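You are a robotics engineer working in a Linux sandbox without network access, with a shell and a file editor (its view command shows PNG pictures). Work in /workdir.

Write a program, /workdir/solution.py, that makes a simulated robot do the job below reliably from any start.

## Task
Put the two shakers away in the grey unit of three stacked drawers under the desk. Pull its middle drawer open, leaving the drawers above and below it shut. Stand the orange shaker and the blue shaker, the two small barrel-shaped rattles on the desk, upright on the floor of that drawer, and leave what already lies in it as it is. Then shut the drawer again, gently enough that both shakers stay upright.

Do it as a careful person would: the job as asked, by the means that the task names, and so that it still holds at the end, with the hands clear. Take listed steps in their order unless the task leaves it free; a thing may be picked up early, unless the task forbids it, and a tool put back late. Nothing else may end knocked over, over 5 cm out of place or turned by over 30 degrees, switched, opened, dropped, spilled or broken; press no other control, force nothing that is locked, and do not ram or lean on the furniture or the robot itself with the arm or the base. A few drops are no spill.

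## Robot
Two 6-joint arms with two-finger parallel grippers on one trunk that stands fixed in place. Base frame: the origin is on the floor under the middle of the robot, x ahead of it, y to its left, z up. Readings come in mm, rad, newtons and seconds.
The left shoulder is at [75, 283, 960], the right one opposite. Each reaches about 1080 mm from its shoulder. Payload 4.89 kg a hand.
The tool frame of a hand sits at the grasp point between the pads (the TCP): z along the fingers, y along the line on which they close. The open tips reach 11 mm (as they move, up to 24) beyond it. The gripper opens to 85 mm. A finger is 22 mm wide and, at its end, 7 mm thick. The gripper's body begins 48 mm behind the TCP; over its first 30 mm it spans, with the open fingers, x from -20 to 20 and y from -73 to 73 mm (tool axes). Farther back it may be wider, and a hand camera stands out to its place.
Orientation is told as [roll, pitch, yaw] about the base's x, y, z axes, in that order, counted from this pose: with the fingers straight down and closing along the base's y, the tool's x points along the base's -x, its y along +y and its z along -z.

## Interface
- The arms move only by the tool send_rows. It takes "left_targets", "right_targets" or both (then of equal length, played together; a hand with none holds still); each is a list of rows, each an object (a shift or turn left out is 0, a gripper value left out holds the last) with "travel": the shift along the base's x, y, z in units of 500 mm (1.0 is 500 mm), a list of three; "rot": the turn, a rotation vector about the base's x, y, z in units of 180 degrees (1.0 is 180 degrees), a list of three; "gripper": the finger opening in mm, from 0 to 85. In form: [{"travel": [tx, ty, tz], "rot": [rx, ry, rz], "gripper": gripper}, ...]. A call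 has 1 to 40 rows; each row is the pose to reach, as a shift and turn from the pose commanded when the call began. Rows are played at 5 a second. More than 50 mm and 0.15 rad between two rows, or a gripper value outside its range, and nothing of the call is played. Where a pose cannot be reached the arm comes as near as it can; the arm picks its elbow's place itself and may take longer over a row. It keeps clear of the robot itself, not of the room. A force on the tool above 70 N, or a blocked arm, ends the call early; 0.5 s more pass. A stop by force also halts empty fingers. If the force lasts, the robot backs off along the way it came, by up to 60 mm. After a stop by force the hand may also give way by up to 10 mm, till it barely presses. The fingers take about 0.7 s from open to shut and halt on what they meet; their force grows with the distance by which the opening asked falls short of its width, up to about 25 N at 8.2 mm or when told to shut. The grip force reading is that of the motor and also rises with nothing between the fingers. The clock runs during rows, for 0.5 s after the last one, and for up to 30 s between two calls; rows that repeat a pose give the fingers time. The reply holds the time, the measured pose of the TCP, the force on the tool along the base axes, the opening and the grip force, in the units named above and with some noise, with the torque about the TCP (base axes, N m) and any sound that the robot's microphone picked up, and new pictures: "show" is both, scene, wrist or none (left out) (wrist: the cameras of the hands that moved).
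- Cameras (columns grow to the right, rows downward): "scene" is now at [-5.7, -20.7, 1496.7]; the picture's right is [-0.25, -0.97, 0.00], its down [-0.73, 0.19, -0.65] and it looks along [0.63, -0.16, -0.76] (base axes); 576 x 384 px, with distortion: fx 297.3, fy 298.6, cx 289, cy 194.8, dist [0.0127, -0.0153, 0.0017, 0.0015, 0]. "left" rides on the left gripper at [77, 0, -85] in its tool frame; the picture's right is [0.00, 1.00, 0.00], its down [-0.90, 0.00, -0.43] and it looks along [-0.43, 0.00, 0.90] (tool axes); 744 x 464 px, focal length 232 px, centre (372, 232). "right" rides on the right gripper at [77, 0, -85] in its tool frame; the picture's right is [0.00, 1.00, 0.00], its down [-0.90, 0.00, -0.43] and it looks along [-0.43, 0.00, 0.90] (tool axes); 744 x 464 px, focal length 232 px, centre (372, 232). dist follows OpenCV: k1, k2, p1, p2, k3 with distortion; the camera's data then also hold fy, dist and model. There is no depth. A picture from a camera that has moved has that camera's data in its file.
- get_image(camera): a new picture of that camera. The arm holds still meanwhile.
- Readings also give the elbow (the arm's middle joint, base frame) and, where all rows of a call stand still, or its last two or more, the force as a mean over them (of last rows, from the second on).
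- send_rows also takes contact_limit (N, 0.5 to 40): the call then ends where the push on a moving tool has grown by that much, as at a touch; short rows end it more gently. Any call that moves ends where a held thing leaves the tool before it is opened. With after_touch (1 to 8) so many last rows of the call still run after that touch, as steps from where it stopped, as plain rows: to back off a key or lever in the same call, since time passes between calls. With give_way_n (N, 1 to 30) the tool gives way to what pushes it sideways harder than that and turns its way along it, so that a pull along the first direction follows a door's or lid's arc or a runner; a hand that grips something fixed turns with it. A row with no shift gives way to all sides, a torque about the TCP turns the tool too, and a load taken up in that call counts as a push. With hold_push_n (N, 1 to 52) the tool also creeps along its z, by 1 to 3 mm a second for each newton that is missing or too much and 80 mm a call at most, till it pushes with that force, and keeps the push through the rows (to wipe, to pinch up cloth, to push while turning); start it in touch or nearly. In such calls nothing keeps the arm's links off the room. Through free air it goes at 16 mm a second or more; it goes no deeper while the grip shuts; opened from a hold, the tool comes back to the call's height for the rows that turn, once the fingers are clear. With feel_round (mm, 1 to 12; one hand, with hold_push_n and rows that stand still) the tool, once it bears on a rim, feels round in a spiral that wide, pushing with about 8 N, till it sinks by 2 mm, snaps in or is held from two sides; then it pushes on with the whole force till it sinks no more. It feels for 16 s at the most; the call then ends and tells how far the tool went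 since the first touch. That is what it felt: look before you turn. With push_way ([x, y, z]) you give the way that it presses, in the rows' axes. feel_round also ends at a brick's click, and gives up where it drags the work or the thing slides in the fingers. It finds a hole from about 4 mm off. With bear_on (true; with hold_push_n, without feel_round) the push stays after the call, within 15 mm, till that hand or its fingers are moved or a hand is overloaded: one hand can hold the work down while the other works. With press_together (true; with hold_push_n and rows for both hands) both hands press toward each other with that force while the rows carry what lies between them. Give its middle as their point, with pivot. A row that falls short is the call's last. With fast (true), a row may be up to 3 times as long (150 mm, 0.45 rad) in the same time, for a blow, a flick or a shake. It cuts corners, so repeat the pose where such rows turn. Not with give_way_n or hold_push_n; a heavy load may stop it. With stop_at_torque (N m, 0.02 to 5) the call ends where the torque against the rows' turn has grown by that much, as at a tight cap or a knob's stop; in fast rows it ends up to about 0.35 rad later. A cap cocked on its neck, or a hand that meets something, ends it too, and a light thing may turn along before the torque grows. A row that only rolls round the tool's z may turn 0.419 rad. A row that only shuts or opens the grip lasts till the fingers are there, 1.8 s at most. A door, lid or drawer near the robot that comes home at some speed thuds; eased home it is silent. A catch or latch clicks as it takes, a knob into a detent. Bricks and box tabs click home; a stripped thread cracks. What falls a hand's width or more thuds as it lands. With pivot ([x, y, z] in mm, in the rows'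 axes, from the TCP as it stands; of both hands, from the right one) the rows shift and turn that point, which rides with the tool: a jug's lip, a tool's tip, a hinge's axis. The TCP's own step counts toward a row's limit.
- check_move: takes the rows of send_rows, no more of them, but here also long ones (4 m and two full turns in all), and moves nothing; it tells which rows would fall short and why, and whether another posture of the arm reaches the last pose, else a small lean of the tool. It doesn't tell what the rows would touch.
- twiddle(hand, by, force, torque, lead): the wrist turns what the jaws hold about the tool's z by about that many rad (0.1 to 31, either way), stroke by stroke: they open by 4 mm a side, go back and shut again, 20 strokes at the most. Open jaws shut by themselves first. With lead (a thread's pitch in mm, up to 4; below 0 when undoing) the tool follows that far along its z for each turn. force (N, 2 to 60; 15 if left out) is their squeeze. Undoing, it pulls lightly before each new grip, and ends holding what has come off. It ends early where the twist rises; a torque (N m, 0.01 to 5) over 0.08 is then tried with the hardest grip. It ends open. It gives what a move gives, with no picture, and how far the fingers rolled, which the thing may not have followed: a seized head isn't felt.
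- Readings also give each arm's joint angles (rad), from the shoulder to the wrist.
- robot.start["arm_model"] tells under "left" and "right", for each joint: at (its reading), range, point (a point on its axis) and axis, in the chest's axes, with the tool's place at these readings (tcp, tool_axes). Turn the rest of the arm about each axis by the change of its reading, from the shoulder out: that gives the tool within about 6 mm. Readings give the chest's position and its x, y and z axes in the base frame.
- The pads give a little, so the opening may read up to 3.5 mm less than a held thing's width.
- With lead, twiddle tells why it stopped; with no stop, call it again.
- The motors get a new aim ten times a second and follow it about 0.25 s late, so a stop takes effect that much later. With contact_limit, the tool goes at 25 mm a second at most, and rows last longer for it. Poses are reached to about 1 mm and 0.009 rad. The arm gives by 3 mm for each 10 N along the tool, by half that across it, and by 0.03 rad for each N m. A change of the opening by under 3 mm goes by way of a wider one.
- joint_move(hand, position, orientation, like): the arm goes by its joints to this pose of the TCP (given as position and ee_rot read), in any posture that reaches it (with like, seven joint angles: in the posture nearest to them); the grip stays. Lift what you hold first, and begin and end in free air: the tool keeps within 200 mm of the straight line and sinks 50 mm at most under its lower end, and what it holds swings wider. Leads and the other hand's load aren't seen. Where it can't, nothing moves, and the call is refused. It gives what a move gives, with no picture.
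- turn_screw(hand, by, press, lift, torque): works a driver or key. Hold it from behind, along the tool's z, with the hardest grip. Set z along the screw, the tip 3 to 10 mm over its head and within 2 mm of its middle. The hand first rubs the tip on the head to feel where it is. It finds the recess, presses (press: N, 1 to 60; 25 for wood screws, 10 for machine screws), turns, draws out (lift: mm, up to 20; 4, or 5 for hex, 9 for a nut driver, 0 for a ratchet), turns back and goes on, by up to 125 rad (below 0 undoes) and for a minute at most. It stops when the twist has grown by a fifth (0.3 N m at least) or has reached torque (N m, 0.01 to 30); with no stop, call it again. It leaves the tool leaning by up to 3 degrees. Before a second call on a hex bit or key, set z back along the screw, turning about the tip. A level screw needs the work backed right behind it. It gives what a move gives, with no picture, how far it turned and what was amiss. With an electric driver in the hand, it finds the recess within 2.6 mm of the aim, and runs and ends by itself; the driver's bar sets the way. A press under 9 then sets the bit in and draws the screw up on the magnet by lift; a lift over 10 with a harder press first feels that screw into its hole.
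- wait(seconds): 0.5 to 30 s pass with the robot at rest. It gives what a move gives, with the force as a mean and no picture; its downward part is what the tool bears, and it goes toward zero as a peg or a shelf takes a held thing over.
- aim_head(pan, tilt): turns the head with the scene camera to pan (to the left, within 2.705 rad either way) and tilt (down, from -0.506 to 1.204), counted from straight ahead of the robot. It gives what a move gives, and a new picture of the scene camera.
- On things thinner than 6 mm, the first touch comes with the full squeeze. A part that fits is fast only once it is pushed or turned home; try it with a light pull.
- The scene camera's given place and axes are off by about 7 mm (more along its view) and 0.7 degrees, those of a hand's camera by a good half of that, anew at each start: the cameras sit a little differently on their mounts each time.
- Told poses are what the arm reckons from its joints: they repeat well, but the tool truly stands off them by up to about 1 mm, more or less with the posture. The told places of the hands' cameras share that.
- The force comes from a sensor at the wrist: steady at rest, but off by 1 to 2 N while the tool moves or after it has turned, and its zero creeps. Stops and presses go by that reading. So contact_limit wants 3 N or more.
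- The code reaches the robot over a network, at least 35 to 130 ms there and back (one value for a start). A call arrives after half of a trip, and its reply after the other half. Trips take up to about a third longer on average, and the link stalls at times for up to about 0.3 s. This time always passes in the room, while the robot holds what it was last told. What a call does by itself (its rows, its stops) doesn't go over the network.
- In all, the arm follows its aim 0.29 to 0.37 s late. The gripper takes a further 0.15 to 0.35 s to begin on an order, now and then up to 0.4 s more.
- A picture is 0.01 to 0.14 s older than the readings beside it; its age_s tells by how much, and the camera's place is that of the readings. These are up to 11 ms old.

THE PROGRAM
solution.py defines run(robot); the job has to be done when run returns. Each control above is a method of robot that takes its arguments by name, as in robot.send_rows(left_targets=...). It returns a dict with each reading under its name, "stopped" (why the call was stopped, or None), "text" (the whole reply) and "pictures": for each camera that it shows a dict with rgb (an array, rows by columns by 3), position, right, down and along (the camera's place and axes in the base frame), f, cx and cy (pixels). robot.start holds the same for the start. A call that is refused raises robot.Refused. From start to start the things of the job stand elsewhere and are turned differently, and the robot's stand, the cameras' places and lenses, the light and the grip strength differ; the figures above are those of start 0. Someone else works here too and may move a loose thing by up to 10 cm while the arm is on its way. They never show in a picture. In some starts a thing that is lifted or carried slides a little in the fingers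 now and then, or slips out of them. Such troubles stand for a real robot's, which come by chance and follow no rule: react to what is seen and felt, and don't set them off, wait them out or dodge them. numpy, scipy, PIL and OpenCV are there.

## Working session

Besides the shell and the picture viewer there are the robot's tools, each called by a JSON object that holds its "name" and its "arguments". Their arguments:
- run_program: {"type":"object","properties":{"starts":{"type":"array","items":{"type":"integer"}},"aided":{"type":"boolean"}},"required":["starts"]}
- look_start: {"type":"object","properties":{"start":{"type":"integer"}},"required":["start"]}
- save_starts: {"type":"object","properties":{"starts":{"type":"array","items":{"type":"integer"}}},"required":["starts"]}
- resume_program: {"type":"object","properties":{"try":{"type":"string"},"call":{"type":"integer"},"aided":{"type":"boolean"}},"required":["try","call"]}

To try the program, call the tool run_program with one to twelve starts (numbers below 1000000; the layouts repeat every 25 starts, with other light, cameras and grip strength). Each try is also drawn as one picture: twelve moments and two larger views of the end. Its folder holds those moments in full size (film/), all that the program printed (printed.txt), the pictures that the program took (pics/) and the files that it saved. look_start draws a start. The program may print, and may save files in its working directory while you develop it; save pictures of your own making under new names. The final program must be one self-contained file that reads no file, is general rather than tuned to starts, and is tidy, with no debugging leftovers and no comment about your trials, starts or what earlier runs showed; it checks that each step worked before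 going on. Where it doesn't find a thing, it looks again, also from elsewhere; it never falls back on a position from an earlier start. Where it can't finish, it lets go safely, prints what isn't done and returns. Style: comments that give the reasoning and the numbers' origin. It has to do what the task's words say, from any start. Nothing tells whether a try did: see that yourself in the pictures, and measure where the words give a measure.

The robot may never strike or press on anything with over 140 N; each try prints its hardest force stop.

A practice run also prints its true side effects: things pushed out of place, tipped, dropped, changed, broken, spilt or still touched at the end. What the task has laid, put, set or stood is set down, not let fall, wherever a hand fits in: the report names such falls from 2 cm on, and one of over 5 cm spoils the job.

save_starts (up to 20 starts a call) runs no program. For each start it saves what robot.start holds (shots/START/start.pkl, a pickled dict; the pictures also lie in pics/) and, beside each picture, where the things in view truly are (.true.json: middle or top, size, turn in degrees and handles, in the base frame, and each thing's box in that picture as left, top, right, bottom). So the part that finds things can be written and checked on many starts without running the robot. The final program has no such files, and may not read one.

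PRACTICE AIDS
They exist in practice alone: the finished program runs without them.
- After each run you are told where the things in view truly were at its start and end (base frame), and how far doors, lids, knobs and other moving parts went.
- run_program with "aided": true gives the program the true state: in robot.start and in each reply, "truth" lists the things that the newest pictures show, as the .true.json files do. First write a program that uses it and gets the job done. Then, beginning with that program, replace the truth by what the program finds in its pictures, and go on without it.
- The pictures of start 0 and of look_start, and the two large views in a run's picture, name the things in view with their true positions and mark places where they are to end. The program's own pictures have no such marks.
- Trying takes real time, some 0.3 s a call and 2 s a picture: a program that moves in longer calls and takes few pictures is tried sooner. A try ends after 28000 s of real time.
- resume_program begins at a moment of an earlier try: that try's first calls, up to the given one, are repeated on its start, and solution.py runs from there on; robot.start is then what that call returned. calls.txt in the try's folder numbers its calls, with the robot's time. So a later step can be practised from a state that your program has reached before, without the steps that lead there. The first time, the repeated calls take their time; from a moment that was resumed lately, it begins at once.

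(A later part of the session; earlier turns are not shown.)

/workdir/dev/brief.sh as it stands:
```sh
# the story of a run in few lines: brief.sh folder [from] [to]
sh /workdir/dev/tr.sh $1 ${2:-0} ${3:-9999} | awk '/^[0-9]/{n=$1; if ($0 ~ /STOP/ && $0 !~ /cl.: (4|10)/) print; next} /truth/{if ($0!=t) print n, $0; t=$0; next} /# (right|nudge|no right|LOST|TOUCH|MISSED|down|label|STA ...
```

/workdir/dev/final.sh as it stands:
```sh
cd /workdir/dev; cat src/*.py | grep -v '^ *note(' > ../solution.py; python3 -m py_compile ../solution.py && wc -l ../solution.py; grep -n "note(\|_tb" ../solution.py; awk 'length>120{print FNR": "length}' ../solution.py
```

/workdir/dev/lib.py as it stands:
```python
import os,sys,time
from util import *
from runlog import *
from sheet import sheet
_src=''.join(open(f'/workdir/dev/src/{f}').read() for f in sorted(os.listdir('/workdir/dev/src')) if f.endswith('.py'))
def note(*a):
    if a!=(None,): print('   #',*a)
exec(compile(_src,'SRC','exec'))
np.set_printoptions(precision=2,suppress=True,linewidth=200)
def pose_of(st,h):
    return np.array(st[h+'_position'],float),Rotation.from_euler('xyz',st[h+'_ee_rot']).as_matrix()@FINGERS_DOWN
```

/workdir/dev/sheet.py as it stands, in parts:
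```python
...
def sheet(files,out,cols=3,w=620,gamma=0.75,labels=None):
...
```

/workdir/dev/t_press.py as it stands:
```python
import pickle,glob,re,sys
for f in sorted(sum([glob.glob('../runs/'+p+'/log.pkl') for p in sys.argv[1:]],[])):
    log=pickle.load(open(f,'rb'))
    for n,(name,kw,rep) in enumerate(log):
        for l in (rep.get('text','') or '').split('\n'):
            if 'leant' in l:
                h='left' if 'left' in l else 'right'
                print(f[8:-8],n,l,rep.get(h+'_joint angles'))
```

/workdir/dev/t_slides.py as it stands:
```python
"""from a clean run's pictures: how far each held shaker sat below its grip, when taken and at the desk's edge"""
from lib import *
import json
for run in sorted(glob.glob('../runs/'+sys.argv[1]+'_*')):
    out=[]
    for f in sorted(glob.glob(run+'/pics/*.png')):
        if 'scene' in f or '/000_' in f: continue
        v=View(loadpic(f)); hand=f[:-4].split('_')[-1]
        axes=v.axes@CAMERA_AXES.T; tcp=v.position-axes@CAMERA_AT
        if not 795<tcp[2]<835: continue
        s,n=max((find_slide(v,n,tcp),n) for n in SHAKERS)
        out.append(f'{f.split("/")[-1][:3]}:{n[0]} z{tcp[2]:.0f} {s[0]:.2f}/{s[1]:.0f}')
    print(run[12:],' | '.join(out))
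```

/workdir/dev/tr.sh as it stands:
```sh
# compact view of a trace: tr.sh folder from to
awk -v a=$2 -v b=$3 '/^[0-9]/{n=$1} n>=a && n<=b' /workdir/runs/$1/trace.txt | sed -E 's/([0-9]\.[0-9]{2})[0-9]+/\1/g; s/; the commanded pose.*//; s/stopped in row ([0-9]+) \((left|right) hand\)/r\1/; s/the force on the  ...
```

{"name": "run_program", "arguments": {"starts": [51,55,58,59,64], "aided": true}}

```text
start 51: the program ran to its end; ended at 281 s after 104 calls; force stops 0; side effects: shaker orange was dropped, not set down; shaker was let fall 16 cm into its place; picture: runs/035_start51/film.png
truly, at the start (base frame, mm): middle drawer unit drawer middle [847.0, 268.0, 349.0], slid to 0.0 (shut 0.0, open 405.0); shaker middle [692.0, 349.0, 795.0], turned -80.0 degrees; shaker middle [805.0, 177.0, 795.0], turned 157.0 degrees; pen middle [640.0, 575.0, 754.0], turned -48.0 degrees; drive middle [762.0, 536.0, 808.0], turned -45.0 degrees; copy button middle [681.0, 627.0, 805.0], slid to -0.0 (shut 0.0, open 2.0); dock switch middle [625.0, 682.0, 806.0], turned to -12.0 degrees (shut -12.0, open 12.0); drive middle [792.0, 566.0, 808.0], turned -45.0 degrees; marker middle [784.0, 429.0, 757.0], turned -41.0 degrees; drive dock middle [674.0, 674.0, 777.0], turned -45.0 degrees; drive rack middle [792.0, 566.0, 765.0], turned -45.0 degrees; drive middle [822.0, 595.0, 808.0], turned -45.0 degrees; charger switch middle [864.0, 420.0, 780.0], turned to -12.0 degrees (shut -12.0, open 12.0); battery charger middle [907.0, 426.0, 765.0], turned -45.0 degrees; battery middle [938.0, 348.0, 757.0], turned -37.0 degrees
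truly, at the end (base frame, mm): middle drawer unit drawer middle [847.0, 268.0, 349.0], slid to 0.0 (shut 0.0, open 405.0); shaker middle [796.0, 374.0, 357.0], turned -67.0 degrees; shaker middle [903.0, 308.0, 357.0], turned 157.0 degrees; dock switch middle [625.0, 682.0, 806.0], turned to -12.0 degrees (shut -12.0, open 12.0); pen middle [640.0, 575.0, 754.0], turned -48.0 degrees; copy button middle [681.0, 627.0, 805.0], slid to -0.0 (shut 0.0, open 2.0); drive middle [762.0, 536.0, 808.0], turned -45.0 degrees; drive dock middle [674.0, 674.0, 777.0], turned -45.0 degrees
truly, parts that move: middle drawer unit drawer slides from 0 (shut) to 405 (open) mm: 0 at the start, 0 to 383.9 on the way, 0 at the end; copy button slides from 0 (shut) to 2 (open) mm: -0 at the start, -0 to -0 on the way, -0 at the end; dock switch turns from -12 (shut) to 12 (open) degrees: -12 at the start, -12 to -12 on the way, -12 at the end; charger switch turns from -12 (shut) to 12 (open) degrees: -12 at the start, -12 to -12 on the way, -12 at the end; top drawer unit drawer slides from 0 (shut) to 405 (open) mm: 0 at the start, 0 to 0 on the way, 0 at the end; bottom drawer unit drawer slides from 0 (shut) to 405 (open) mm: 0 at the start, 0 to 0 on the way, 0 at the end; microphone switch turns from -12 (shut) to 12 (open) degrees: -12 at the start, -12 to -12 on the way, -12 at the end; second spring contact slides from 0 (shut) to 4 (open) mm: -0 at the start, -0 to -0 on the way, -0 at the end
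Both shakers stand in the middle drawer, and it is shut.

start 55: the program ran to its end; ended at 355 s after 104 calls; force stops 0; side effects: none; picture: runs/035_start55/film.png
truly, at the start (base frame, mm): middle drawer unit drawer middle [938.0, 90.0, 349.0], slid to 0.0 (shut 0.0, open 405.0); shaker middle [946.0, -28.0, 795.0], turned 67.0 degrees; shaker middle [927.0, -181.0, 795.0], turned 113.0 degrees; marker middle [1008.0, 248.0, 757.0], turned -86.0 degrees; pen middle [1009.0, 454.0, 754.0], turned -93.0 degrees; drive middle [1068.0, 340.0, 808.0], turned -90.0 degrees; copy button middle [1075.0, 462.0, 805.0], slid to -0.0 (shut 0.0, open 2.0); charger switch middle [1057.0, 186.0, 780.0], turned to -12.0 degrees (shut -12.0, open 12.0); drive middle [1110.0, 340.0, 808.0], turned -90.0 degrees; drive rack middle [1110.0, 340.0, 765.0], turned -90.0 degrees; drive dock middle [1103.0, 500.0, 777.0], turned -90.0 degrees
truly, at the end (base frame, mm): middle drawer unit drawer middle [938.0, 90.0, 349.0], slid to 0.0 (shut 0.0, open 405.0)
truly, parts that move: middle drawer unit drawer slides from 0 (shut) to 405 (open) mm: 0 at the start, 0 to 383.5 on the way, 0 at the end; copy button slides from 0 (shut) to 2 (open) mm: -0 at the start, -0 to -0 on the way, -0 at the end; charger switch turns from -12 (shut) to 12 (open) degrees: -12 at the start, -12 to -12 on the way, -12 at the end; top drawer unit drawer slides from 0 (shut) to 405 (open) mm: 0 at the start, 0 to 0 on the way, 0 at the end; bottom drawer unit drawer slides from 0 (shut) to 405 (open) mm: 0 at the start, 0 to 0 on the way, 0 at the end; second spring contact slides from 0 (shut) to 4 (open) mm: -0 at the start, -0 to -0 on the way, -0 at the end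; first spring contact slides from 0 (shut) to 4 (open) mm: -0 at the start, -0 to -0 on the way, -0 at the end
Both shakers stand in the middle drawer, and it is shut.

start 58: the program ran to its end; ended at 438 s after 168 calls; force stops 0; side effects: none; picture: runs/035_start58/film.png
truly, at the start (base frame, mm): middle drawer unit drawer middle [918.0, 197.0, 349.0], slid to 0.0 (shut 0.0, open 405.0); shaker middle [928.0, 96.0, 795.0], turned -72.0 degrees; shaker middle [912.0, -61.0, 795.0], turned -168.0 degrees; marker middle [855.0, 358.0, 757.0], turned -41.0 degrees; drive middle [833.0, 465.0, 808.0], turned -45.0 degrees; pen middle [710.0, 504.0, 754.0], turned -48.0 degrees; drive middle [863.0, 495.0, 808.0], turned -45.0 degrees; copy button middle [752.0, 557.0, 805.0], slid to -0.0 (shut 0.0, open 2.0); charger switch middle [934.0, 349.0, 780.0], turned to -12.0 degrees (shut -12.0, open 12.0); drive rack middle [863.0, 495.0, 765.0], turned -45.0 degrees; drive middle [892.0, 525.0, 808.0], turned -45.0 degrees; dock switch middle [696.0, 611.0, 806.0], turned to -12.0 degrees (shut -12.0, open 12.0); battery charger middle [978.0, 355.0, 765.0], turned -45.0 degrees; drive dock middle [744.0, 603.0, 777.0], turned -45.0 degrees; battery middle [1009.0, 278.0, 757.0], turned -37.0 degrees; battery middle [1026.0, 247.0, 757.0], turned -59.0 degrees
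truly, at the end (base frame, mm): middle drawer unit drawer middle [918.0, 197.0, 349.0], slid to -0.0 (shut 0.0, open 405.0); shaker middle [912.0, 99.0, 357.0], turned 137.0 degrees; microphone switch middle [513.0, 775.0, 866.0], turned to -12.0 degrees (shut -12.0, open 12.0); dock switch middle [696.0, 611.0, 806.0], turned to -12.0 degrees (shut -12.0, open 12.0); microphone middle [520.0, 803.0, 862.0], turned -45.0 degrees; copy button middle [752.0, 557.0, 805.0], slid to -0.0 (shut 0.0, open 2.0); pen middle [710.0, 504.0, 754.0], turned -48.0 degrees
truly, parts that move: middle drawer unit drawer slides from 0 (shut) to 405 (open) mm: 0 at the start, 0 to 384.8 on the way, -0 at the end; copy button slides from 0 (shut) to 2 (open) mm: -0 at the start, -0 to -0 on the way, -0 at the end; charger switch turns from -12 (shut) to 12 (open) degrees: -12 at the start, -12 to -12 on the way, -12 at the end; dock switch turns from -12 (shut) to 12 (open) degrees: -12 at the start, -12 to -12 on the way, -12 at the end; top drawer unit drawer slides from 0 (shut) to 405 (open) mm: 0 at the start, 0 to 0 on the way, 0 at the end; bottom drawer unit drawer slides from 0 (shut) to 405 (open) mm: 0 at the start, 0 to 0 on the way, 0 at the end; microphone switch turns from -12 (shut) to 12 (open) degrees: -12 at the start, -12 to -12 on the way, -12 at the end; first spring contact slides from 0 (shut) to 4 (open) mm: -0 at the start, -0 to -0 on the way, -0 at the end
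Both shakers stand in the middle drawer, and it is shut.

start 59: the program ran to its end; ended at 341 s after 116 calls; force stops 0; side effects: none; picture: runs/035_start59/film.png
truly, at the start (base frame, mm): middle drawer unit drawer middle [918.0, 268.0, 349.0], slid to 0.0 (shut 0.0, open 405.0); shaker middle [619.0, 405.0, 795.0], turned -135.0 degrees; shaker middle [1021.0, 72.0, 795.0], turned 83.0 degrees; pen middle [710.0, 575.0, 754.0], turned -48.0 degrees; marker middle [855.0, 429.0, 757.0], turned -41.0 degrees; drive middle [833.0, 536.0, 808.0], turned -45.0 degrees; copy button middle [752.0, 627.0, 805.0], slid to -0.0 (shut 0.0, open 2.0)
truly, at the end (base frame, mm): middle drawer unit drawer middle [918.0, 268.0, 349.0], slid to -0.0 (shut 0.0, open 405.0); microphone switch middle [513.0, 846.0, 866.0], turned to -12.0 degrees (shut -12.0, open 12.0); pen middle [710.0, 575.0, 754.0], turned -48.0 degrees
truly, parts that move: middle drawer unit drawer slides from 0 (shut) to 405 (open) mm: 0 at the start, 0 to 359.8 on the way, -0 at the end; copy button slides from 0 (shut) to 2 (open) mm: -0 at the start, -0 to -0 on the way, -0 at the end; dock switch turns from -12 (shut) to 12 (open) degrees: -12 at the start, -12 to -12 on the way, -12 at the end; microphone switch turns from -12 (shut) to 12 (open) degrees: -12 at the start, -12 to -12 on the way, -12 at the end; top drawer unit drawer slides from 0 (shut) to 405 (open) mm: 0 at the start, 0 to 0 on the way, 0 at the end; bottom drawer unit drawer slides from 0 (shut) to 405 (open) mm: 0 at the start, 0 to 0 on the way, 0 at the end; charger switch turns from -12 (shut) to 12 (open) degrees: -12 at the start, -12 to -12 on the way, -12 at the end; second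 spring contact slides from 0 (shut) to 4 (open) mm: -0 at the start, -0 to -0 on the way, -0 at the end
Both shakers stand in the middle drawer, and it is shut.

start 64: the program ran to its end; ended at 353 s after 93 calls; force stops 0; side effects: shaker orange was dropped, not set down; shaker was let fall 21 cm into its place; picture: runs/035_start64/film.png
truly, at the start (base frame, mm): middle drawer unit drawer middle [888.0, 40.0, 349.0], slid to 0.0 (shut 0.0, open 405.0); shaker middle [824.0, 206.0, 795.0], turned 33.0 degrees; shaker middle [721.0, -249.0, 795.0], turned 166.0 degrees; pen middle [959.0, 404.0, 754.0], turned -93.0 degrees; drive middle [1018.0, 290.0, 808.0], turned -90.0 degrees; copy button middle [1025.0, 412.0, 805.0], slid to -0.0 (shut 0.0, open 2.0); marker middle [958.0, 198.0, 757.0], turned -86.0 degrees; dock switch middle [1024.0, 490.0, 806.0], turned to -12.0 degrees (shut -12.0, open 12.0); drive middle [1060.0, 290.0, 808.0], turned -90.0 degrees; drive dock middle [1053.0, 450.0, 777.0], turned -90.0 degrees; drive rack middle [1060.0, 290.0, 765.0], turned -90.0 degrees
truly, at the end (base frame, mm): middle drawer unit drawer middle [888.0, 40.0, 349.0], slid to -0.0 (shut 0.0, open 405.0)
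truly, parts that move: middle drawer unit drawer slides from 0 (shut) to 405 (open) mm: 0 at the start, 0 to 328.4 on the way, -0 at the end; copy button slides from 0 (shut) to 2 (open) mm: -0 at the start, -0 to -0 on the way, -0 at the end; dock switch turns from -12 (shut) to 12 (open) degrees: -12 at the start, -12 to -12 on the way, -12 at the end; top drawer unit drawer slides from 0 (shut) to 405 (open) mm: 0 at the start, 0 to 0 on the way, 0 at the end; bottom drawer unit drawer slides from 0 (shut) to 405 (open) mm: 0 at the start, 0 to 0 on the way, 0 at the end; charger switch turns from -12 (shut) to 12 (open) degrees: -12 at the start, -12 to -12 on the way, -12 at the end; first spring contact slides from 0 (shut) to 4 (open) mm: -0 at the start, -0 to -0 on the way, -0 at the end; second spring contact slides from 0 (shut) to 4 (open) mm: -0 at the start, -0 to -0 on the way, -0 at the end
Both shakers stand in the middle drawer, and it is shut.
```

```bash
cd /workdir/dev; sh final.sh; cmp ../solution.py final_v1.py && echo restored; for s in 51 55 58 59 64; do echo == $s; sh brief.sh 035_start$s | grep -v "# slide\|# down\|795.0\], 0)\]$" | sed 's/\.0\b//g' | cut -c1-105 | tail -22; done; python3 t_press.py '035*'; grep -c Traceback ../runs/035*/trace.txt
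```

```text
1650 ../solution.py
restored
== 51
3 truth [([162, 168, 795], 0), ([120, -34, 795], 0)]
26 truth [([37, 84, 815], 1), ([120, -34, 795], 0)]
30 # STAGED [-91.28 46.02 533.1 ]
30 # LOST staged [-91. 46.44 533. ]
34 truth [([-150, -20, 332], 90), ([120, -34, 795], 0)]
36 # label 0
36 # right orange right cost 2.68 side 0 grip [15. 1. 11. 15.] to [-91.37 74. 333. ] [-0.5 -0.87 0. ] top
50 truth [([-91, 72, 332], 90), ([120, -34, 795], 0)]
52 # label 0
54 # label 0
56 # label 0
56 # right orange right cost 0.45 side 0 grip [30. -1. 11. 7.] to [-133.37 116. 357. ] [0. 0. 1.] top 422
70 truth [([-131, 112, 357], 0), ([120, -34, 795], 0)]
72 # label 7
83 truth [([-131, 112, 357], 0), ([120, -33, 795], 0)]
85 truth [([-131, 112, 357], 0), ([47, -34, 815], 0)]
92 truth [([-131, 112, 357], 0), ([-103, -11, 357], 0)]
99 # shut 1.27 True
102 truth [([253, 112, 357], 0), ([282, -11, 357], 0)]
== 55
3 truth [([222, -118, 795], 0), ([203, -271, 795], 0)]
28 truth [([222, -117, 795], 0), ([203, -271, 795], 0)]
30 truth [([42, -6, 816], 0), ([203, -271, 795], 0)]
34 # STAGED [-91.31 13.49 686.1 ]
34 # LOST staged [-92.01 12.99 685.8 ]
38 truth [([-90, 69, 333], 90), ([203, -271, 795], 0)]
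40 # label 7
40 # right orange left cost 2.98 side 2 grip [15. 1. 0. 15.] to [-91.64 -66. 333. ] [-0.5 0.87 0. ] top 3
55 truth [([-75, -56, 333], 90), ([203, -271, 795], 0)]
57 # label 0
57 # right orange left cost 0.59 side 0 grip [30. -1. 22. 7.] to [-245.64 -52. 357. ] [0. 0. 1.] top 422
71 truth [([-241, -52, 357], 0), ([203, -271, 795], 0)]
81 truth [([-241, -52, 357], 0), ([203, -270, 795], 0)]
83 truth [([-241, -52, 357], 0), ([41, -62, 815], 0)]
90 truth [([-241, -52, 357], 0), ([-100, -22, 357], 0)]
99 # shut 2.36 True
102 truth [([142, -52, 357], 0), ([283, -22, 357], 0)]
== 58
54 # right blue right cost 9.54 side 0 grip [-30. 1. -22. 7.] to [-246.19 -66. 333. ] [-0.5 -0.87 0. ] to
64 # LOST low
69 truth [([-89, 37, 357], 0), ([-235, -58, 332], 90)]
71 # label -3
73 # label 0
73 # right blue right cost 0.56 side 0 grip [46. 1. 22. 7.] to [-246.19 -52. 357. ] [0. 0. 1.] top 422
89 # label 0
91 # label -4
93 # label -5
93 # right blue right cost 10.2 side 5 grip [-30. 1. 0. 7.] to [-246.19 -66. 333. ] [-0.87 -0.5 0. ] top 
108 truth [([-89, 37, 357], 0), ([-245, -65, 332], 90)]
110 # label 5
110 # right blue right cost 6.84 side 2 grip [-15. -1. 0. 15.] to [-120.19 -52. 333. ] [-0. 1. 0.] top 39
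124 truth [([-89, 37, 357], 0), ([-113, -52, 333], 90)]
126 # label 7
126 # right blue right cost 3.1 side 2 grip [15. -1. 22. 15.] to [-246.19 -80. 333. ] [0.5 0.87 0. ] top 
140 truth [([-89, 37, 357], 0), ([-243, -81, 333], 90)]
142 # label 6
142 # right blue right cost 0.45 side 0 grip [46. 1. 22. 7.] to [-246.19 -66. 357. ] [0. 0. 1.] top 422
156 truth [([-89, 37, 357], 0), ([-245, -64, 357], 0)]
163 # shut 1.73 True
166 truth [([296, 37, 357], 0), ([141, -64, 357], 0)]
== 59
3 truth [([100, 309, 795], 0), ([148, -211, 795], 0)]
29 truth [([38, 3, 815], 1), ([148, -211, 795], 0)]
33 # STAGED [-96.17 -37.11 545.2 ]
33 # LOST staged [-95.67 -38.17 544.9 ]
37 truth [([-8, -6, 333], 90), ([148, -211, 795], 0)]
39 # label 6
39 # right orange right cost 6.2 side 2 grip [-15. 1. -22. 15.] to [-109.7 -38. 333. ] [ 0. -1. 0.] top 3
53 truth [([-112, -38, 333], 90), ([148, -211, 795], 0)]
55 # label 6
55 # right orange right cost 3.51 side 0 grip [15. 1. 0. 7.] to [-67.7 60. 333. ] [-0.5 -0.87 0. ] top 39
69 truth [([-69, 62, 333], 90), ([148, -211, 795], 0)]
71 # label 6
71 # right orange right cost 1.03 side 0 grip [30. -1. 22. 7.] to [-81.7 102. 357. ] [0. 0. 1.] top 422
85 truth [([-80, 103, 357], 0), ([148, -211, 795], 0)]
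95 truth [([-80, 103, 357], 0), ([149, -210, 795], 0)]
97 truth [([-80, 103, 357], 0), ([37, -76, 816], 0)]
104 truth [([-80, 103, 357], 0), ([-93, -36, 357], 0)]
111 # shut 1.80 True
114 truth [([281, 103, 357], 0), ([267, -36, 357], 0)]
== 64
3 truth [([150, 166, 795], 0), ([47, -289, 795], 0)]
26 truth [([150, 165, 795], 0), ([47, -289, 795], 0)]
28 truth [([37, -24, 815], 0), ([47, -289, 795], 0)]
32 # STAGED [-185.63 -62.17 578.3 ]
32 # LOST staged [-185.43 -62.67 578.9 ]
36 truth [([-172, -63, 333], 90), ([47, -289, 795], 0)]
39 # label 0
41 # label 0
41 # right orange left cost 0.5 side 0 grip [30. -1. 11. 7.] to [-190.69 -66. 357. ] [0. 0. 1.] top 422
56 truth [([-188, -63, 357], 0), ([47, -289, 795], 0)]
58 # label 9
70 truth [([-188, -63, 357], 0), ([47, -290, 795], 0)]
72 truth [([-188, -63, 357], 0), ([38, -88, 815], 1)]
79 truth [([-188, -63, 357], 0), ([-88, -50, 357], 0)]
88 # shut 1.65 True
91 truth [([141, -63, 357], 0), ([240, -51, 357], 0)]
../runs/035_start51/trace.txt:0
../runs/035_start55/trace.txt:0
../runs/035_start58/trace.txt:0
../runs/035_start59/trace.txt:0
../runs/035_start64/trace.txt:0
```

{"name": "run_program", "arguments": {"starts": [149,150,151,152,153,154,155,156,157,158,159,160], "aided": false}}

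```text
start 149: the program ran to its end; ended at 610 s after 208 calls; force stops 0; side effects: none; picture: runs/036_start149/film.png
truly, at the start (base frame, mm): middle drawer unit drawer middle [918.0, 268.0, 349.0], slid to 0.0 (shut 0.0, open 405.0); shaker middle [899.0, 156.0, 795.0], turned 97.0 degrees; shaker middle [733.0, 168.0, 795.0], turned 146.0 degrees; drive middle [833.0, 536.0, 808.0], turned -45.0 degrees; pen middle [710.0, 575.0, 754.0], turned -48.0 degrees; copy button middle [752.0, 627.0, 805.0], slid to -0.0 (shut 0.0, open 2.0); drive middle [863.0, 566.0, 808.0], turned -45.0 degrees; marker middle [855.0, 429.0, 757.0], turned -41.0 degrees; dock switch middle [696.0, 682.0, 806.0], turned to -12.0 degrees (shut -12.0, open 12.0); drive rack middle [863.0, 566.0, 765.0], turned -45.0 degrees; drive dock middle [744.0, 674.0, 777.0], turned -45.0 degrees; drive middle [892.0, 595.0, 808.0], turned -45.0 degrees; charger switch middle [934.0, 420.0, 780.0], turned to -12.0 degrees (shut -12.0, open 12.0); battery charger middle [978.0, 426.0, 765.0], turned -45.0 degrees; battery middle [1009.0, 348.0, 757.0], turned -37.0 degrees; battery middle [1026.0, 318.0, 757.0], turned -59.0 degrees
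truly, at the end (base frame, mm): middle drawer unit drawer middle [918.0, 268.0, 349.0], slid to 0.0 (shut 0.0, open 405.0); dock switch middle [696.0, 682.0, 806.0], turned to -12.0 degrees (shut -12.0, open 12.0); pen middle [710.0, 575.0, 754.0], turned -48.0 degrees
truly, parts that move: middle drawer unit drawer slides from 0 (shut) to 405 (open) mm: 0 at the start, 0 to 329.7 on the way, 0 at the end; copy button slides from 0 (shut) to 2 (open) mm: -0 at the start, -0 to -0 on the way, -0 at the end; dock switch turns from -12 (shut) to 12 (open) degrees: -12 at the start, -12 to -12 on the way, -12 at the end; charger switch turns from -12 (shut) to 12 (open) degrees: -12 at the start, -12 to -12 on the way, -12 at the end; top drawer unit drawer slides from 0 (shut) to 405 (open) mm: 0 at the start, 0 to 0 on the way, 0 at the end; bottom drawer unit drawer slides from 0 (shut) to 405 (open) mm: 0 at the start, 0 to 0 on the way, 0 at the end
Both shakers stand in the middle drawer, and it is shut.

start 150: the program ran to its end; ended at 169 s after 65 calls; force stops 0; side effects: none; picture: runs/036_start150/film.png
truly, at the start (base frame, mm): middle drawer unit drawer middle [918.0, 197.0, 349.0], slid to 0.0 (shut 0.0, open 405.0); shaker middle [764.0, 100.0, 795.0], turned 78.0 degrees; shaker middle [1018.0, 66.0, 795.0], turned -26.0 degrees; pen middle [710.0, 504.0, 754.0], turned -48.0 degrees; drive middle [833.0, 465.0, 808.0], turned -45.0 degrees; marker middle [855.0, 358.0, 757.0], turned -41.0 degrees; copy button middle [752.0, 557.0, 805.0], slid to -0.0 (shut 0.0, open 2.0); dock switch middle [696.0, 611.0, 806.0], turned to -12.0 degrees (shut -12.0, open 12.0); drive middle [863.0, 495.0, 808.0], turned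 -45.0 degrees; drive dock middle [744.0, 603.0, 777.0], turned -45.0 degrees; drive rack middle [863.0, 495.0, 765.0], turned -45.0 degrees; drive middle [892.0, 525.0, 808.0], turned -45.0 degrees
truly, at the end (base frame, mm): middle drawer unit drawer middle [918.0, 197.0, 349.0], slid to 0.0 (shut 0.0, open 405.0); shaker middle [983.0, 208.0, 357.0], turned 78.0 degrees; shaker middle [925.0, 288.0, 357.0], turned 18.0 degrees; dock switch middle [696.0, 611.0, 806.0], turned to -12.0 degrees (shut -12.0, open 12.0); microphone middle [520.0, 803.0, 862.0], turned -45.0 degrees; pen middle [710.0, 504.0, 754.0], turned -48.0 degrees
truly, parts that move: middle drawer unit drawer slides from 0 (shut) to 405 (open) mm: 0 at the start, 0 to 385.2 on the way, 0 at the end; copy button slides from 0 (shut) to 2 (open) mm: -0 at the start, -0 to -0 on the way, -0 at the end; dock switch turns from -12 (shut) to 12 (open) degrees: -12 at the start, -12 to -12 on the way, -12 at the end; top drawer unit drawer slides from 0 (shut) to 405 (open) mm: 0 at the start, 0 to 0 on the way, 0 at the end; bottom drawer unit drawer slides from 0 (shut) to 405 (open) mm: 0 at the start, 0 to 0 on the way, 0 at the end; charger switch turns from -12 (shut) to 12 (open) degrees: -12 at the start, -12 to -12 on the way, -12 at the end; second spring contact slides from 0 (shut) to 4 (open) mm: -0 at the start, -0 to -0 on the way, -0 at the end; microphone switch turns from -12 (shut) to 12 (open) degrees: -12 at the start, -12 to -12 on the way, -12 at the end
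Both shakers stand in the middle drawer, and it is shut.

start 151: the program ran to its end; ended at 159 s after 64 calls; force stops 0; side effects: none; picture: runs/036_start151/film.png
truly, at the start (base frame, mm): middle drawer unit drawer middle [847.0, 268.0, 349.0], slid to 0.0 (shut 0.0, open 405.0); shaker middle [692.0, 349.0, 795.0], turned -80.0 degrees; shaker middle [805.0, 177.0, 795.0], turned 157.0 degrees; pen middle [640.0, 575.0, 754.0], turned -48.0 degrees; drive middle [762.0, 536.0, 808.0], turned -45.0 degrees; marker middle [784.0, 429.0, 757.0], turned -41.0 degrees; copy button middle [681.0, 627.0, 805.0], slid to -0.0 (shut 0.0, open 2.0); dock switch middle [625.0, 682.0, 806.0], turned to -12.0 degrees (shut -12.0, open 12.0); charger switch middle [864.0, 420.0, 780.0], turned to -12.0 degrees (shut -12.0, open 12.0); drive rack middle [792.0, 566.0, 765.0], turned -45.0 degrees; drive dock middle [674.0, 674.0, 777.0], turned -45.0 degrees; first spring contact middle [887.0, 435.0, 776.0], slid to -0.0 (shut 0.0, open 4.0); second spring contact middle [915.0, 406.0, 776.0], slid to -0.0 (shut 0.0, open 4.0); battery charger middle [907.0, 426.0, 765.0], turned -45.0 degrees
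truly, at the end (base frame, mm): middle drawer unit drawer middle [847.0, 268.0, 349.0], slid to 0.0 (shut 0.0, open 405.0); shaker middle [880.0, 348.0, 357.0], turned -65.0 degrees; dock switch middle [625.0, 682.0, 806.0], turned to -12.0 degrees (shut -12.0, open 12.0); pen middle [640.0, 575.0, 754.0], turned -48.0 degrees; copy button middle [681.0, 627.0, 805.0], slid to -0.0 (shut 0.0, open 2.0); microphone switch middle [443.0, 846.0, 866.0], turned to -12.0 degrees (shut -12.0, open 12.0); drive middle [762.0, 536.0, 808.0], turned -45.0 degrees; drive dock middle [674.0, 674.0, 777.0], turned -45.0 degrees
truly, parts that move: middle drawer unit drawer slides from 0 (shut) to 405 (open) mm: 0 at the start, 0 to 382.4 on the way, 0 at the end; copy button slides from 0 (shut) to 2 (open) mm: -0 at the start, -0 to -0 on the way, -0 at the end; dock switch turns from -12 (shut) to 12 (open) degrees: -12 at the start, -12 to -12 on the way, -12 at the end; charger switch turns from -12 (shut) to 12 (open) degrees: -12 at the start, -12 to -12 on the way, -12 at the end; first spring contact slides from 0 (shut) to 4 (open) mm: -0 at the start, -0 to -0 on the way, -0 at the end; second spring contact slides from 0 (shut) to 4 (open) mm: -0 at the start, -0 to -0 on the way, -0 at the end; top drawer unit drawer slides from 0 (shut) to 405 (open) mm: 0 at the start, 0 to 0 on the way, 0 at the end; bottom drawer unit drawer slides from 0 (shut) to 405 (open) mm: 0 at the start, 0 to 0 on the way, 0 at the end
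Both shakers stand in the middle drawer, and it is shut.

start 152: the program ran to its end; ended at 155 s after 63 calls; force stops 0; side effects: none; picture: runs/036_start152/film.png
truly, at the start (base frame, mm): middle drawer unit drawer middle [918.0, 197.0, 349.0], slid to 0.0 (shut 0.0, open 405.0); shaker middle [841.0, -3.0, 795.0], turned 1.0 degrees; shaker middle [876.0, 112.0, 795.0], turned 15.0 degrees; marker middle [855.0, 358.0, 757.0], turned -41.0 degrees; pen middle [710.0, 504.0, 754.0], turned -48.0 degrees; drive middle [833.0, 465.0, 808.0], turned -45.0 degrees; charger switch middle [934.0, 349.0, 780.0], turned to -12.0 degrees (shut -12.0, open 12.0)
truly, at the end (base frame, mm): middle drawer unit drawer middle [918.0, 197.0, 349.0], slid to -0.0 (shut 0.0, open 405.0); shaker middle [990.0, 219.0, 357.0], turned 0.0 degrees; shaker middle [921.0, 310.0, 357.0], turned 46.0 degrees; dock switch middle [696.0, 611.0, 806.0], turned to -12.0 degrees (shut -12.0, open 12.0); copy button middle [752.0, 557.0, 805.0], slid to -0.0 (shut 0.0, open 2.0); pen middle [710.0, 504.0, 754.0], turned -48.0 degrees
truly, parts that move: middle drawer unit drawer slides from 0 (shut) to 405 (open) mm: 0 at the start, 0 to 384 on the way, -0 at the end; charger switch turns from -12 (shut) to 12 (open) degrees: -12 at the start, -12 to -12 on the way, -12 at the end; dock switch turns from -12 (shut) to 12 (open) degrees: -12 at the start, -12 to -12 on the way, -12 at the end; copy button slides from 0 (shut) to 2 (open) mm: -0 at the start, -0 to -0 on the way, -0 at the end; top drawer unit drawer slides from 0 (shut) to 405 (open) mm: 0 at the start, 0 to 0 on the way, 0 at the end; bottom drawer unit drawer slides from 0 (shut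) to 405 (open) mm: 0 at the start, 0 to 0 on the way, 0 at the end; microphone switch turns from -12 (shut) to 12 (open) degrees: -12 at the start, -12 to -12 on the way, -12 at the end
Both shakers stand in the middle drawer, and it is shut.

start 153: the program ran to its end; ended at 221 s after 83 calls; force stops 0; side effects: none; picture: runs/036_start153/film.png
truly, at the start (base frame, mm): middle drawer unit drawer middle [847.0, 268.0, 349.0], slid to 0.0 (shut 0.0, open 405.0); shaker middle [829.0, 112.0, 795.0], turned -53.0 degrees; shaker middle [919.0, 255.0, 795.0], turned -50.0 degrees; marker middle [784.0, 429.0, 757.0], turned -41.0 degrees; drive middle [762.0, 536.0, 808.0], turned -45.0 degrees; charger switch middle [864.0, 420.0, 780.0], turned to -12.0 degrees (shut -12.0, open 12.0); pen middle [640.0, 575.0, 754.0], turned -48.0 degrees; first spring contact middle [887.0, 435.0, 776.0], slid to -0.0 (shut 0.0, open 4.0); drive middle [792.0, 566.0, 808.0], turned -45.0 degrees; battery charger middle [907.0, 426.0, 765.0], turned -45.0 degrees; copy button middle [681.0, 627.0, 805.0], slid to -0.0 (shut 0.0, open 2.0); drive rack middle [792.0, 566.0, 765.0], turned -45.0 degrees; battery middle [938.0, 348.0, 757.0], turned -37.0 degrees; drive middle [822.0, 595.0, 808.0], turned -45.0 degrees; battery middle [955.0, 318.0, 757.0], turned -59.0 degrees; dock switch middle [625.0, 682.0, 806.0], turned to -12.0 degrees (shut -12.0, open 12.0)
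truly, at the end (base frame, mm): middle drawer unit drawer middle [847.0, 268.0, 349.0], slid to 0.0 (shut 0.0, open 405.0); shaker middle [912.0, 297.0, 357.0], turned -53.0 degrees; shaker middle [843.0, 366.0, 357.0], turned -24.0 degrees; dock switch middle [625.0, 682.0, 806.0], turned to -12.0 degrees (shut -12.0, open 12.0); pen middle [640.0, 575.0, 754.0], turned -48.0 degrees; copy button middle [681.0, 627.0, 805.0], slid to -0.0 (shut 0.0, open 2.0); microphone switch middle [443.0, 846.0, 866.0], turned to -12.0 degrees (shut -12.0, open 12.0); drive middle [762.0, 536.0, 808.0], turned -45.0 degrees; drive dock middle [674.0, 674.0, 777.0], turned -45.0 degrees
truly, parts that move: middle drawer unit drawer slides from 0 (shut) to 405 (open) mm: 0 at the start, 0 to 383.6 on the way, 0 at the end; charger switch turns from -12 (shut) to 12 (open) degrees: -12 at the start, -12 to -12 on the way, -12 at the end; first spring contact slides from 0 (shut) to 4 (open) mm: -0 at the start, -0 to -0 on the way, -0 at the end; copy button slides from 0 (shut) to 2 (open) mm: -0 at the start, -0 to -0 on the way, -0 at the end; dock switch turns from -12 (shut) to 12 (open) degrees: -12 at the start, -12 to -12 on the way, -12 at the end; top drawer unit drawer slides from 0 (shut) to 405 (open) mm: 0 at the start, 0 to 0 on the way, 0 at the end; bottom drawer unit drawer slides from 0 (shut) to 405 (open) mm: 0 at the start, 0 to 0 on the way, 0 at the end; second spring contact slides from 0 (shut) to 4 (open) mm: -0 at the start, -0 to -0 on the way, -0 at the end
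Both shakers stand in the middle drawer, and it is shut.

start 154: the program ran to its end; ended at 248 s after 68 calls; force stops 0; side effects: none; picture: runs/036_start154/film.png
truly, at the start (base frame, mm): middle drawer unit drawer middle [888.0, 40.0, 349.0], slid to 0.0 (shut 0.0, open 405.0); shaker middle [800.0, 281.0, 795.0], turned 25.0 degrees; shaker middle [870.0, -196.0, 795.0], turned -12.0 degrees; guitar pick middle [969.0, -219.0, 751.0], turned -90.0 degrees; tin lid middle [1000.0, -140.0, 778.0], turned -90.0 degrees; pick tin middle [1000.0, -140.0, 765.0], turned -90.0 degrees; guitar pick middle [1013.0, -265.0, 751.0], turned -40.0 degrees
truly, at the end (base frame, mm): middle drawer unit drawer middle [888.0, 40.0, 349.0], slid to 0.0 (shut 0.0, open 405.0)
truly, parts that move: middle drawer unit drawer slides from 0 (shut) to 405 (open) mm: 0 at the start, 0 to 361.7 on the way, 0 at the end; top drawer unit drawer slides from 0 (shut) to 405 (open) mm: 0 at the start, 0 to 0 on the way, 0 at the end; bottom drawer unit drawer slides from 0 (shut) to 405 (open) mm: 0 at the start, 0 to 0 on the way, 0 at the end; copy button slides from 0 (shut) to 2 (open) mm: -0 at the start, -0 to -0 on the way, -0 at the end; charger switch turns from -12 (shut) to 12 (open) degrees: -12 at the start, -12 to -12 on the way, -12 at the end; dock switch turns from -12 (shut) to 12 (open) degrees: -12 at the start, -12 to -12 on the way, -12 at the end; second spring contact slides from 0 (shut) to 4 (open) mm: -0 at the start, -0 to -0 on the way, -0 at the end
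Both shakers stand in the middle drawer, and it is shut.

start 155: the program ran to its end; ended at 234 s after 68 calls; force stops 0; side effects: none; picture: runs/036_start155/film.png
truly, at the start (base frame, mm): middle drawer unit drawer middle [938.0, 90.0, 349.0], slid to 0.0 (shut 0.0, open 405.0); shaker middle [946.0, -28.0, 795.0], turned 67.0 degrees; shaker middle [927.0, -181.0, 795.0], turned 113.0 degrees
truly, at the end (base frame, mm): middle drawer unit drawer middle [938.0, 90.0, 349.0], slid to 0.0 (shut 0.0, open 405.0)
truly, parts that move: middle drawer unit drawer slides from 0 (shut) to 405 (open) mm: 0 at the start, 0 to 384.3 on the way, 0 at the end; top drawer unit drawer slides from 0 (shut) to 405 (open) mm: 0 at the start, 0 to 0 on the way, 0 at the end; bottom drawer unit drawer slides from 0 (shut) to 405 (open) mm: 0 at the start, 0 to 0 on the way, 0 at the end; charger switch turns from -12 (shut) to 12 (open) degrees: -12 at the start, -12 to -12 on the way, -12 at the end; second spring contact slides from 0 (shut) to 4 (open) mm: -0 at the start, -0 to -0 on the way, -0 at the end; first spring contact slides from 0 (shut) to 4 (open) mm: -0 at the start, -0 to -0 on the way, -0 at the end
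Both shakers stand in the middle drawer, and it is shut.

start 156: the program ran to its end; ended at 172 s after 68 calls; force stops 0; side effects: none; picture: runs/036_start156/film.png
truly, at the start (base frame, mm): middle drawer unit drawer middle [883.0, 232.0, 349.0], slid to 0.0 (shut 0.0, open 405.0); shaker middle [781.0, 265.0, 795.0], turned -170.0 degrees; shaker middle [948.0, 94.0, 795.0], turned 176.0 degrees; drive middle [798.0, 501.0, 808.0], turned -45.0 degrees; copy button middle [716.0, 592.0, 805.0], slid to -0.0 (shut 0.0, open 2.0); drive middle [827.0, 530.0, 808.0], turned -45.0 degrees; pen middle [675.0, 539.0, 754.0], turned -48.0 degrees; marker middle [820.0, 393.0, 757.0], turned -41.0 degrees; dock switch middle [661.0, 647.0, 806.0], turned to -12.0 degrees (shut -12.0, open 12.0); drive middle [857.0, 560.0, 808.0], turned -45.0 degrees; charger switch middle [899.0, 384.0, 780.0], turned to -12.0 degrees (shut -12.0, open 12.0); drive rack middle [827.0, 530.0, 765.0], turned -45.0 degrees; drive dock middle [709.0, 638.0, 777.0], turned -45.0 degrees; first spring contact middle [923.0, 399.0, 776.0], slid to -0.0 (shut 0.0, open 4.0); battery charger middle [942.0, 391.0, 765.0], turned -45.0 degrees; battery middle [974.0, 313.0, 757.0], turned -37.0 degrees
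truly, at the end (base frame, mm): middle drawer unit drawer middle [883.0, 232.0, 349.0], slid to -0.0 (shut 0.0, open 405.0); shaker middle [972.0, 263.0, 357.0], turned -170.0 degrees; shaker middle [879.0, 333.0, 357.0], turned -118.0 degrees; dock switch middle [661.0, 647.0, 806.0], turned to -12.0 degrees (shut -12.0, open 12.0); microphone switch middle [478.0, 810.0, 866.0], turned to -12.0 degrees (shut -12.0, open 12.0); copy button middle [716.0, 592.0, 805.0], slid to -0.0 (shut 0.0, open 2.0); pen middle [675.0, 539.0, 754.0], turned -48.0 degrees; microphone middle [484.0, 838.0, 862.0], turned -45.0 degrees; drive dock middle [709.0, 638.0, 777.0], turned -45.0 degrees
truly, parts that move: middle drawer unit drawer slides from 0 (shut) to 405 (open) mm: 0 at the start, 0 to 384.2 on the way, -0 at the end; copy button slides from 0 (shut) to 2 (open) mm: -0 at the start, -0 to -0 on the way, -0 at the end; dock switch turns from -12 (shut) to 12 (open) degrees: -12 at the start, -12 to -12 on the way, -12 at the end; charger switch turns from -12 (shut) to 12 (open) degrees: -12 at the start, -12 to -12 on the way, -12 at the end; first spring contact slides from 0 (shut) to 4 (open) mm: -0 at the start, -0 to -0 on the way, -0 at the end; top drawer unit drawer slides from 0 (shut) to 405 (open) mm: 0 at the start, 0 to 0 on the way, 0 at the end; bottom drawer unit drawer slides from 0 (shut) to 405 (open) mm: 0 at the start, 0 to 0 on the way, 0 at the end; second spring contact slides from 0 (shut) to 4 (open) mm: -0 at the start, -0 to -0 on the way, -0 at the end
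Both shakers stand in the middle drawer, and it is shut.

start 157: the program ran to its end; ended at 242 s after 68 calls; force stops 0; side effects: none; picture: runs/036_start157/film.png
truly, at the start (base frame, mm): middle drawer unit drawer middle [888.0, 40.0, 349.0], slid to 0.0 (shut 0.0, open 405.0); shaker middle [835.0, 279.0, 795.0], turned -64.0 degrees; shaker middle [924.0, -237.0, 795.0], turned -159.0 degrees; guitar pick middle [969.0, -219.0, 751.0], turned -90.0 degrees; marker middle [958.0, 198.0, 757.0], turned -86.0 degrees; pen middle [959.0, 404.0, 754.0], turned -93.0 degrees; drive middle [1018.0, 290.0, 808.0], turned -90.0 degrees; tin lid middle [1000.0, -140.0, 778.0], turned -90.0 degrees; guitar pick middle [1013.0, -265.0, 751.0], turned -40.0 degrees; pick tin middle [1000.0, -140.0, 765.0], turned -90.0 degrees; drive middle [1060.0, 290.0, 808.0], turned -90.0 degrees; dock switch middle [1024.0, 490.0, 806.0], turned to -12.0 degrees (shut -12.0, open 12.0); drive rack middle [1060.0, 290.0, 765.0], turned -90.0 degrees; drive dock middle [1053.0, 450.0, 777.0], turned -90.0 degrees; drive middle [1102.0, 290.0, 808.0], turned -90.0 degrees; battery charger middle [1043.0, 110.0, 765.0], turned -90.0 degrees
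truly, at the end (base frame, mm): middle drawer unit drawer middle [888.0, 40.0, 349.0], slid to 0.0 (shut 0.0, open 405.0)
truly, parts that move: middle drawer unit drawer slides from 0 (shut) to 405 (open) mm: 0 at the start, 0 to 360.6 on the way, 0 at the end; dock switch turns from -12 (shut) to 12 (open) degrees: -12 at the start, -12 to -12 on the way, -12 at the end; top drawer unit drawer slides from 0 (shut) to 405 (open) mm: 0 at the start, 0 to 0 on the way, 0 at the end; bottom drawer unit drawer slides from 0 (shut) to 405 (open) mm: 0 at the start, 0 to 0 on the way, 0 at the end; copy button slides from 0 (shut) to 2 (open) mm: -0 at the start, -0 to -0 on the way, -0 at the end; charger switch turns from -12 (shut) to 12 (open) degrees: -12 at the start, -12 to -12 on the way, -12 at the end; second spring contact slides from 0 (shut) to 4 (open) mm: -0 at the start, -0 to -0 on the way, -0 at the end
Both shakers stand in the middle drawer, and it is shut.

start 158: the program ran to its end; ended at 154 s after 63 calls; force stops 0; side effects: none; picture: runs/036_start158/film.png
truly, at the start (base frame, mm): middle drawer unit drawer middle [918.0, 197.0, 349.0], slid to 0.0 (shut 0.0, open 405.0); shaker middle [928.0, 96.0, 795.0], turned -72.0 degrees; shaker middle [912.0, -61.0, 795.0], turned -168.0 degrees
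truly, at the end (base frame, mm): middle drawer unit drawer middle [918.0, 197.0, 349.0], slid to -0.0 (shut 0.0, open 405.0); shaker middle [941.0, 287.0, 357.0], turned -27.0 degrees; shaker middle [1001.0, 208.0, 357.0], turned -152.0 degrees; microphone switch middle [513.0, 775.0, 866.0], turned to -12.0 degrees (shut -12.0, open 12.0); dock switch middle [696.0, 611.0, 806.0], turned to -12.0 degrees (shut -12.0, open 12.0); microphone middle [520.0, 803.0, 862.0], turned -45.0 degrees; copy button middle [752.0, 557.0, 805.0], slid to -0.0 (shut 0.0, open 2.0); pen middle [710.0, 504.0, 754.0], turned -48.0 degrees
truly, parts that move: middle drawer unit drawer slides from 0 (shut) to 405 (open) mm: 0 at the start, 0 to 385.3 on the way, -0 at the end; microphone switch turns from -12 (shut) to 12 (open) degrees: -12 at the start, -12 to -12 on the way, -12 at the end; dock switch turns from -12 (shut) to 12 (open) degrees: -12 at the start, -12 to -12 on the way, -12 at the end; copy button slides from 0 (shut) to 2 (open) mm: -0 at the start, -0 to -0 on the way, -0 at the end; top drawer unit drawer slides from 0 (shut) to 405 (open) mm: 0 at the start, 0 to 0 on the way, 0 at the end; bottom drawer unit drawer slides from 0 (shut) to 405 (open) mm: 0 at the start, 0 to 0 on the way, 0 at the end; charger switch turns from -12 (shut) to 12 (open) degrees: -12 at the start, -12 to -12 on the way, -12 at the end
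Both shakers stand in the middle drawer, and it is shut.

start 159: the program ran to its end; ended at 206 s after 66 calls; force stops 0; side effects: none; picture: runs/036_start159/film.png
truly, at the start (base frame, mm): middle drawer unit drawer middle [918.0, 268.0, 349.0], slid to 0.0 (shut 0.0, open 405.0); shaker middle [619.0, 405.0, 795.0], turned -135.0 degrees; shaker middle [1021.0, 72.0, 795.0], turned 83.0 degrees; pen middle [710.0, 575.0, 754.0], turned -48.0 degrees; drive middle [833.0, 536.0, 808.0], turned -45.0 degrees; copy button middle [752.0, 627.0, 805.0], slid to -0.0 (shut 0.0, open 2.0); marker middle [855.0, 429.0, 757.0], turned -41.0 degrees; drive middle [863.0, 566.0, 808.0], turned -45.0 degrees; dock switch middle [696.0, 682.0, 806.0], turned to -12.0 degrees (shut -12.0, open 12.0); drive dock middle [744.0, 674.0, 777.0], turned -45.0 degrees; charger switch middle [934.0, 420.0, 780.0], turned to -12.0 degrees (shut -12.0, open 12.0); drive rack middle [863.0, 566.0, 765.0], turned -45.0 degrees; drive middle [892.0, 595.0, 808.0], turned -45.0 degrees
truly, at the end (base frame, mm): middle drawer unit drawer middle [918.0, 268.0, 349.0], slid to -0.0 (shut 0.0, open 405.0); microphone switch middle [513.0, 846.0, 866.0], turned to -12.0 degrees (shut -12.0, open 12.0); pen middle [710.0, 575.0, 754.0], turned -48.0 degrees
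truly, parts that move: middle drawer unit drawer slides from 0 (shut) to 405 (open) mm: 0 at the start, 0 to 360.7 on the way, -0 at the end; copy button slides from 0 (shut) to 2 (open) mm: -0 at the start, -0 to -0 on the way, -0 at the end; dock switch turns from -12 (shut) to 12 (open) degrees: -12 at the start, -12 to -12 on the way, -12 at the end; charger switch turns from -12 (shut) to 12 (open) degrees: -12 at the start, -12 to -12 on the way, -12 at the end; top drawer unit drawer slides from 0 (shut) to 405 (open) mm: 0 at the start, 0 to 0 on the way, 0 at the end; bottom drawer unit drawer slides from 0 (shut) to 405 (open) mm: 0 at the start, 0 to 0 on the way, 0 at the end; second spring contact slides from 0 (shut) to 4 (open) mm: -0 at the start, -0 to -0 on the way, -0 at the end; microphone switch turns from -12 (shut) to 12 (open) degrees: -12 at the start, -12 to -12 on the way, -12 at the end
Both shakers stand in the middle drawer, and it is shut.

start 160: the program ran to its end; ended at 171 s after 65 calls; force stops 0; side effects: none; picture: runs/036_start160/film.png
truly, at the start (base frame, mm): middle drawer unit drawer middle [918.0, 197.0, 349.0], slid to 0.0 (shut 0.0, open 405.0); shaker middle [885.0, 227.0, 795.0], turned -76.0 degrees; shaker middle [946.0, -42.0, 795.0], turned -149.0 degrees; pen middle [710.0, 504.0, 754.0], turned -48.0 degrees; drive middle [833.0, 465.0, 808.0], turned -45.0 degrees; marker middle [855.0, 358.0, 757.0], turned -41.0 degrees; copy button middle [752.0, 557.0, 805.0], slid to -0.0 (shut 0.0, open 2.0)
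truly, at the end (base frame, mm): middle drawer unit drawer middle [918.0, 197.0, 349.0], slid to -0.0 (shut 0.0, open 405.0); shaker middle [902.0, 107.0, 357.0], turned 133.0 degrees; shaker middle [953.0, 257.0, 357.0], turned -149.0 degrees; microphone switch middle [513.0, 775.0, 866.0], turned to -12.0 degrees (shut -12.0, open 12.0); dock switch middle [696.0, 611.0, 806.0], turned to -12.0 degrees (shut -12.0, open 12.0); microphone middle [520.0, 803.0, 862.0], turned -45.0 degrees; copy button middle [752.0, 557.0, 805.0], slid to -0.0 (shut 0.0, open 2.0); pen middle [710.0, 504.0, 754.0], turned -48.0 degrees
truly, parts that move: middle drawer unit drawer slides from 0 (shut) to 405 (open) mm: 0 at the start, 0 to 384.3 on the way, -0 at the end; copy button slides from 0 (shut) to 2 (open) mm: -0 at the start, -0 to -0 on the way, -0 at the end; microphone switch turns from -12 (shut) to 12 (open) degrees: -12 at the start, -12 to -12 on the way, -12 at the end; dock switch turns from -12 (shut) to 12 (open) degrees: -12 at the start, -12 to -12 on the way, -12 at the end; top drawer unit drawer slides from 0 (shut) to 405 (open) mm: 0 at the start, 0 to 0 on the way, 0 at the end; bottom drawer unit drawer slides from 0 (shut) to 405 (open) mm: 0 at the start, 0 to 0 on the way, 0 at the end; charger switch turns from -12 (shut) to 12 (open) degrees: -12 at the start, -12 to -12 on the way, -12 at the end; second spring contact slides from 0 (shut) to 4 (open) mm: -0 at the start, -0 to -0 on the way, -0 at the end
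Both shakers stand in the middle drawer, and it is shut.
```

```bash
cd /workdir/dev; python3 t_sum.py 036 >/dev/null; python3 t_slides.py 036 | grep "149\|153\|156"; cat > t_sheet2.py <<'EOF'
import sys,glob,cv2,numpy as np
fs=[f for f in sorted(glob.glob(f'/workdir/runs/{sys.argv[1]}/pics/*.png')) if not f.split('/')[-1].startswith('000')]
ims=[]
for f in fs[int(sys.argv[2]):int(sys.argv[3])]:
    im=cv2.resize(cv2.imread(f)[:400,122:622],(200,160),interpolation=cv2.INTER_AREA); im=(255*(im/255.)**0.75).astype(np.uint8); cv2.putText(im,f.split('/')[-1][:5],(3,13),0,.45,(0,255,0),1); ims.append(im)
while len(ims)%8: ims.append(0*ims[0])
cv2.imwrite('/workdir/view/sheet.png',np.vstack([np.hstack(ims[i:i+8]) for i in range(0,len(ims),8)])); print(len(fs))
EOF
python3 t_sheet2.py 036_start149 2 70
```

```text
start149 035:o z805 0.46/-8 | 081:o z806 0.61/3 | 083:o z827 0.34/16 | 101:o z806 0.71/2 | 103:o z826 0.69/2 | 224:b z805 0.54/3 | 226:b z825 0.57/3
start153 033:o z805 0.70/-1 | 035:o z826 0.71/-2 | 059:b z805 0.37/-8 | 061:b z826 0.30/45 | 081:b z806 0.65/-2 | 084:b z825 0.77/-1
start156 037:o z805 0.53/-5 | 039:o z825 0.48/-5 | 060:b z806 0.71/-4 | 063:b z825 0.67/-4
62
```

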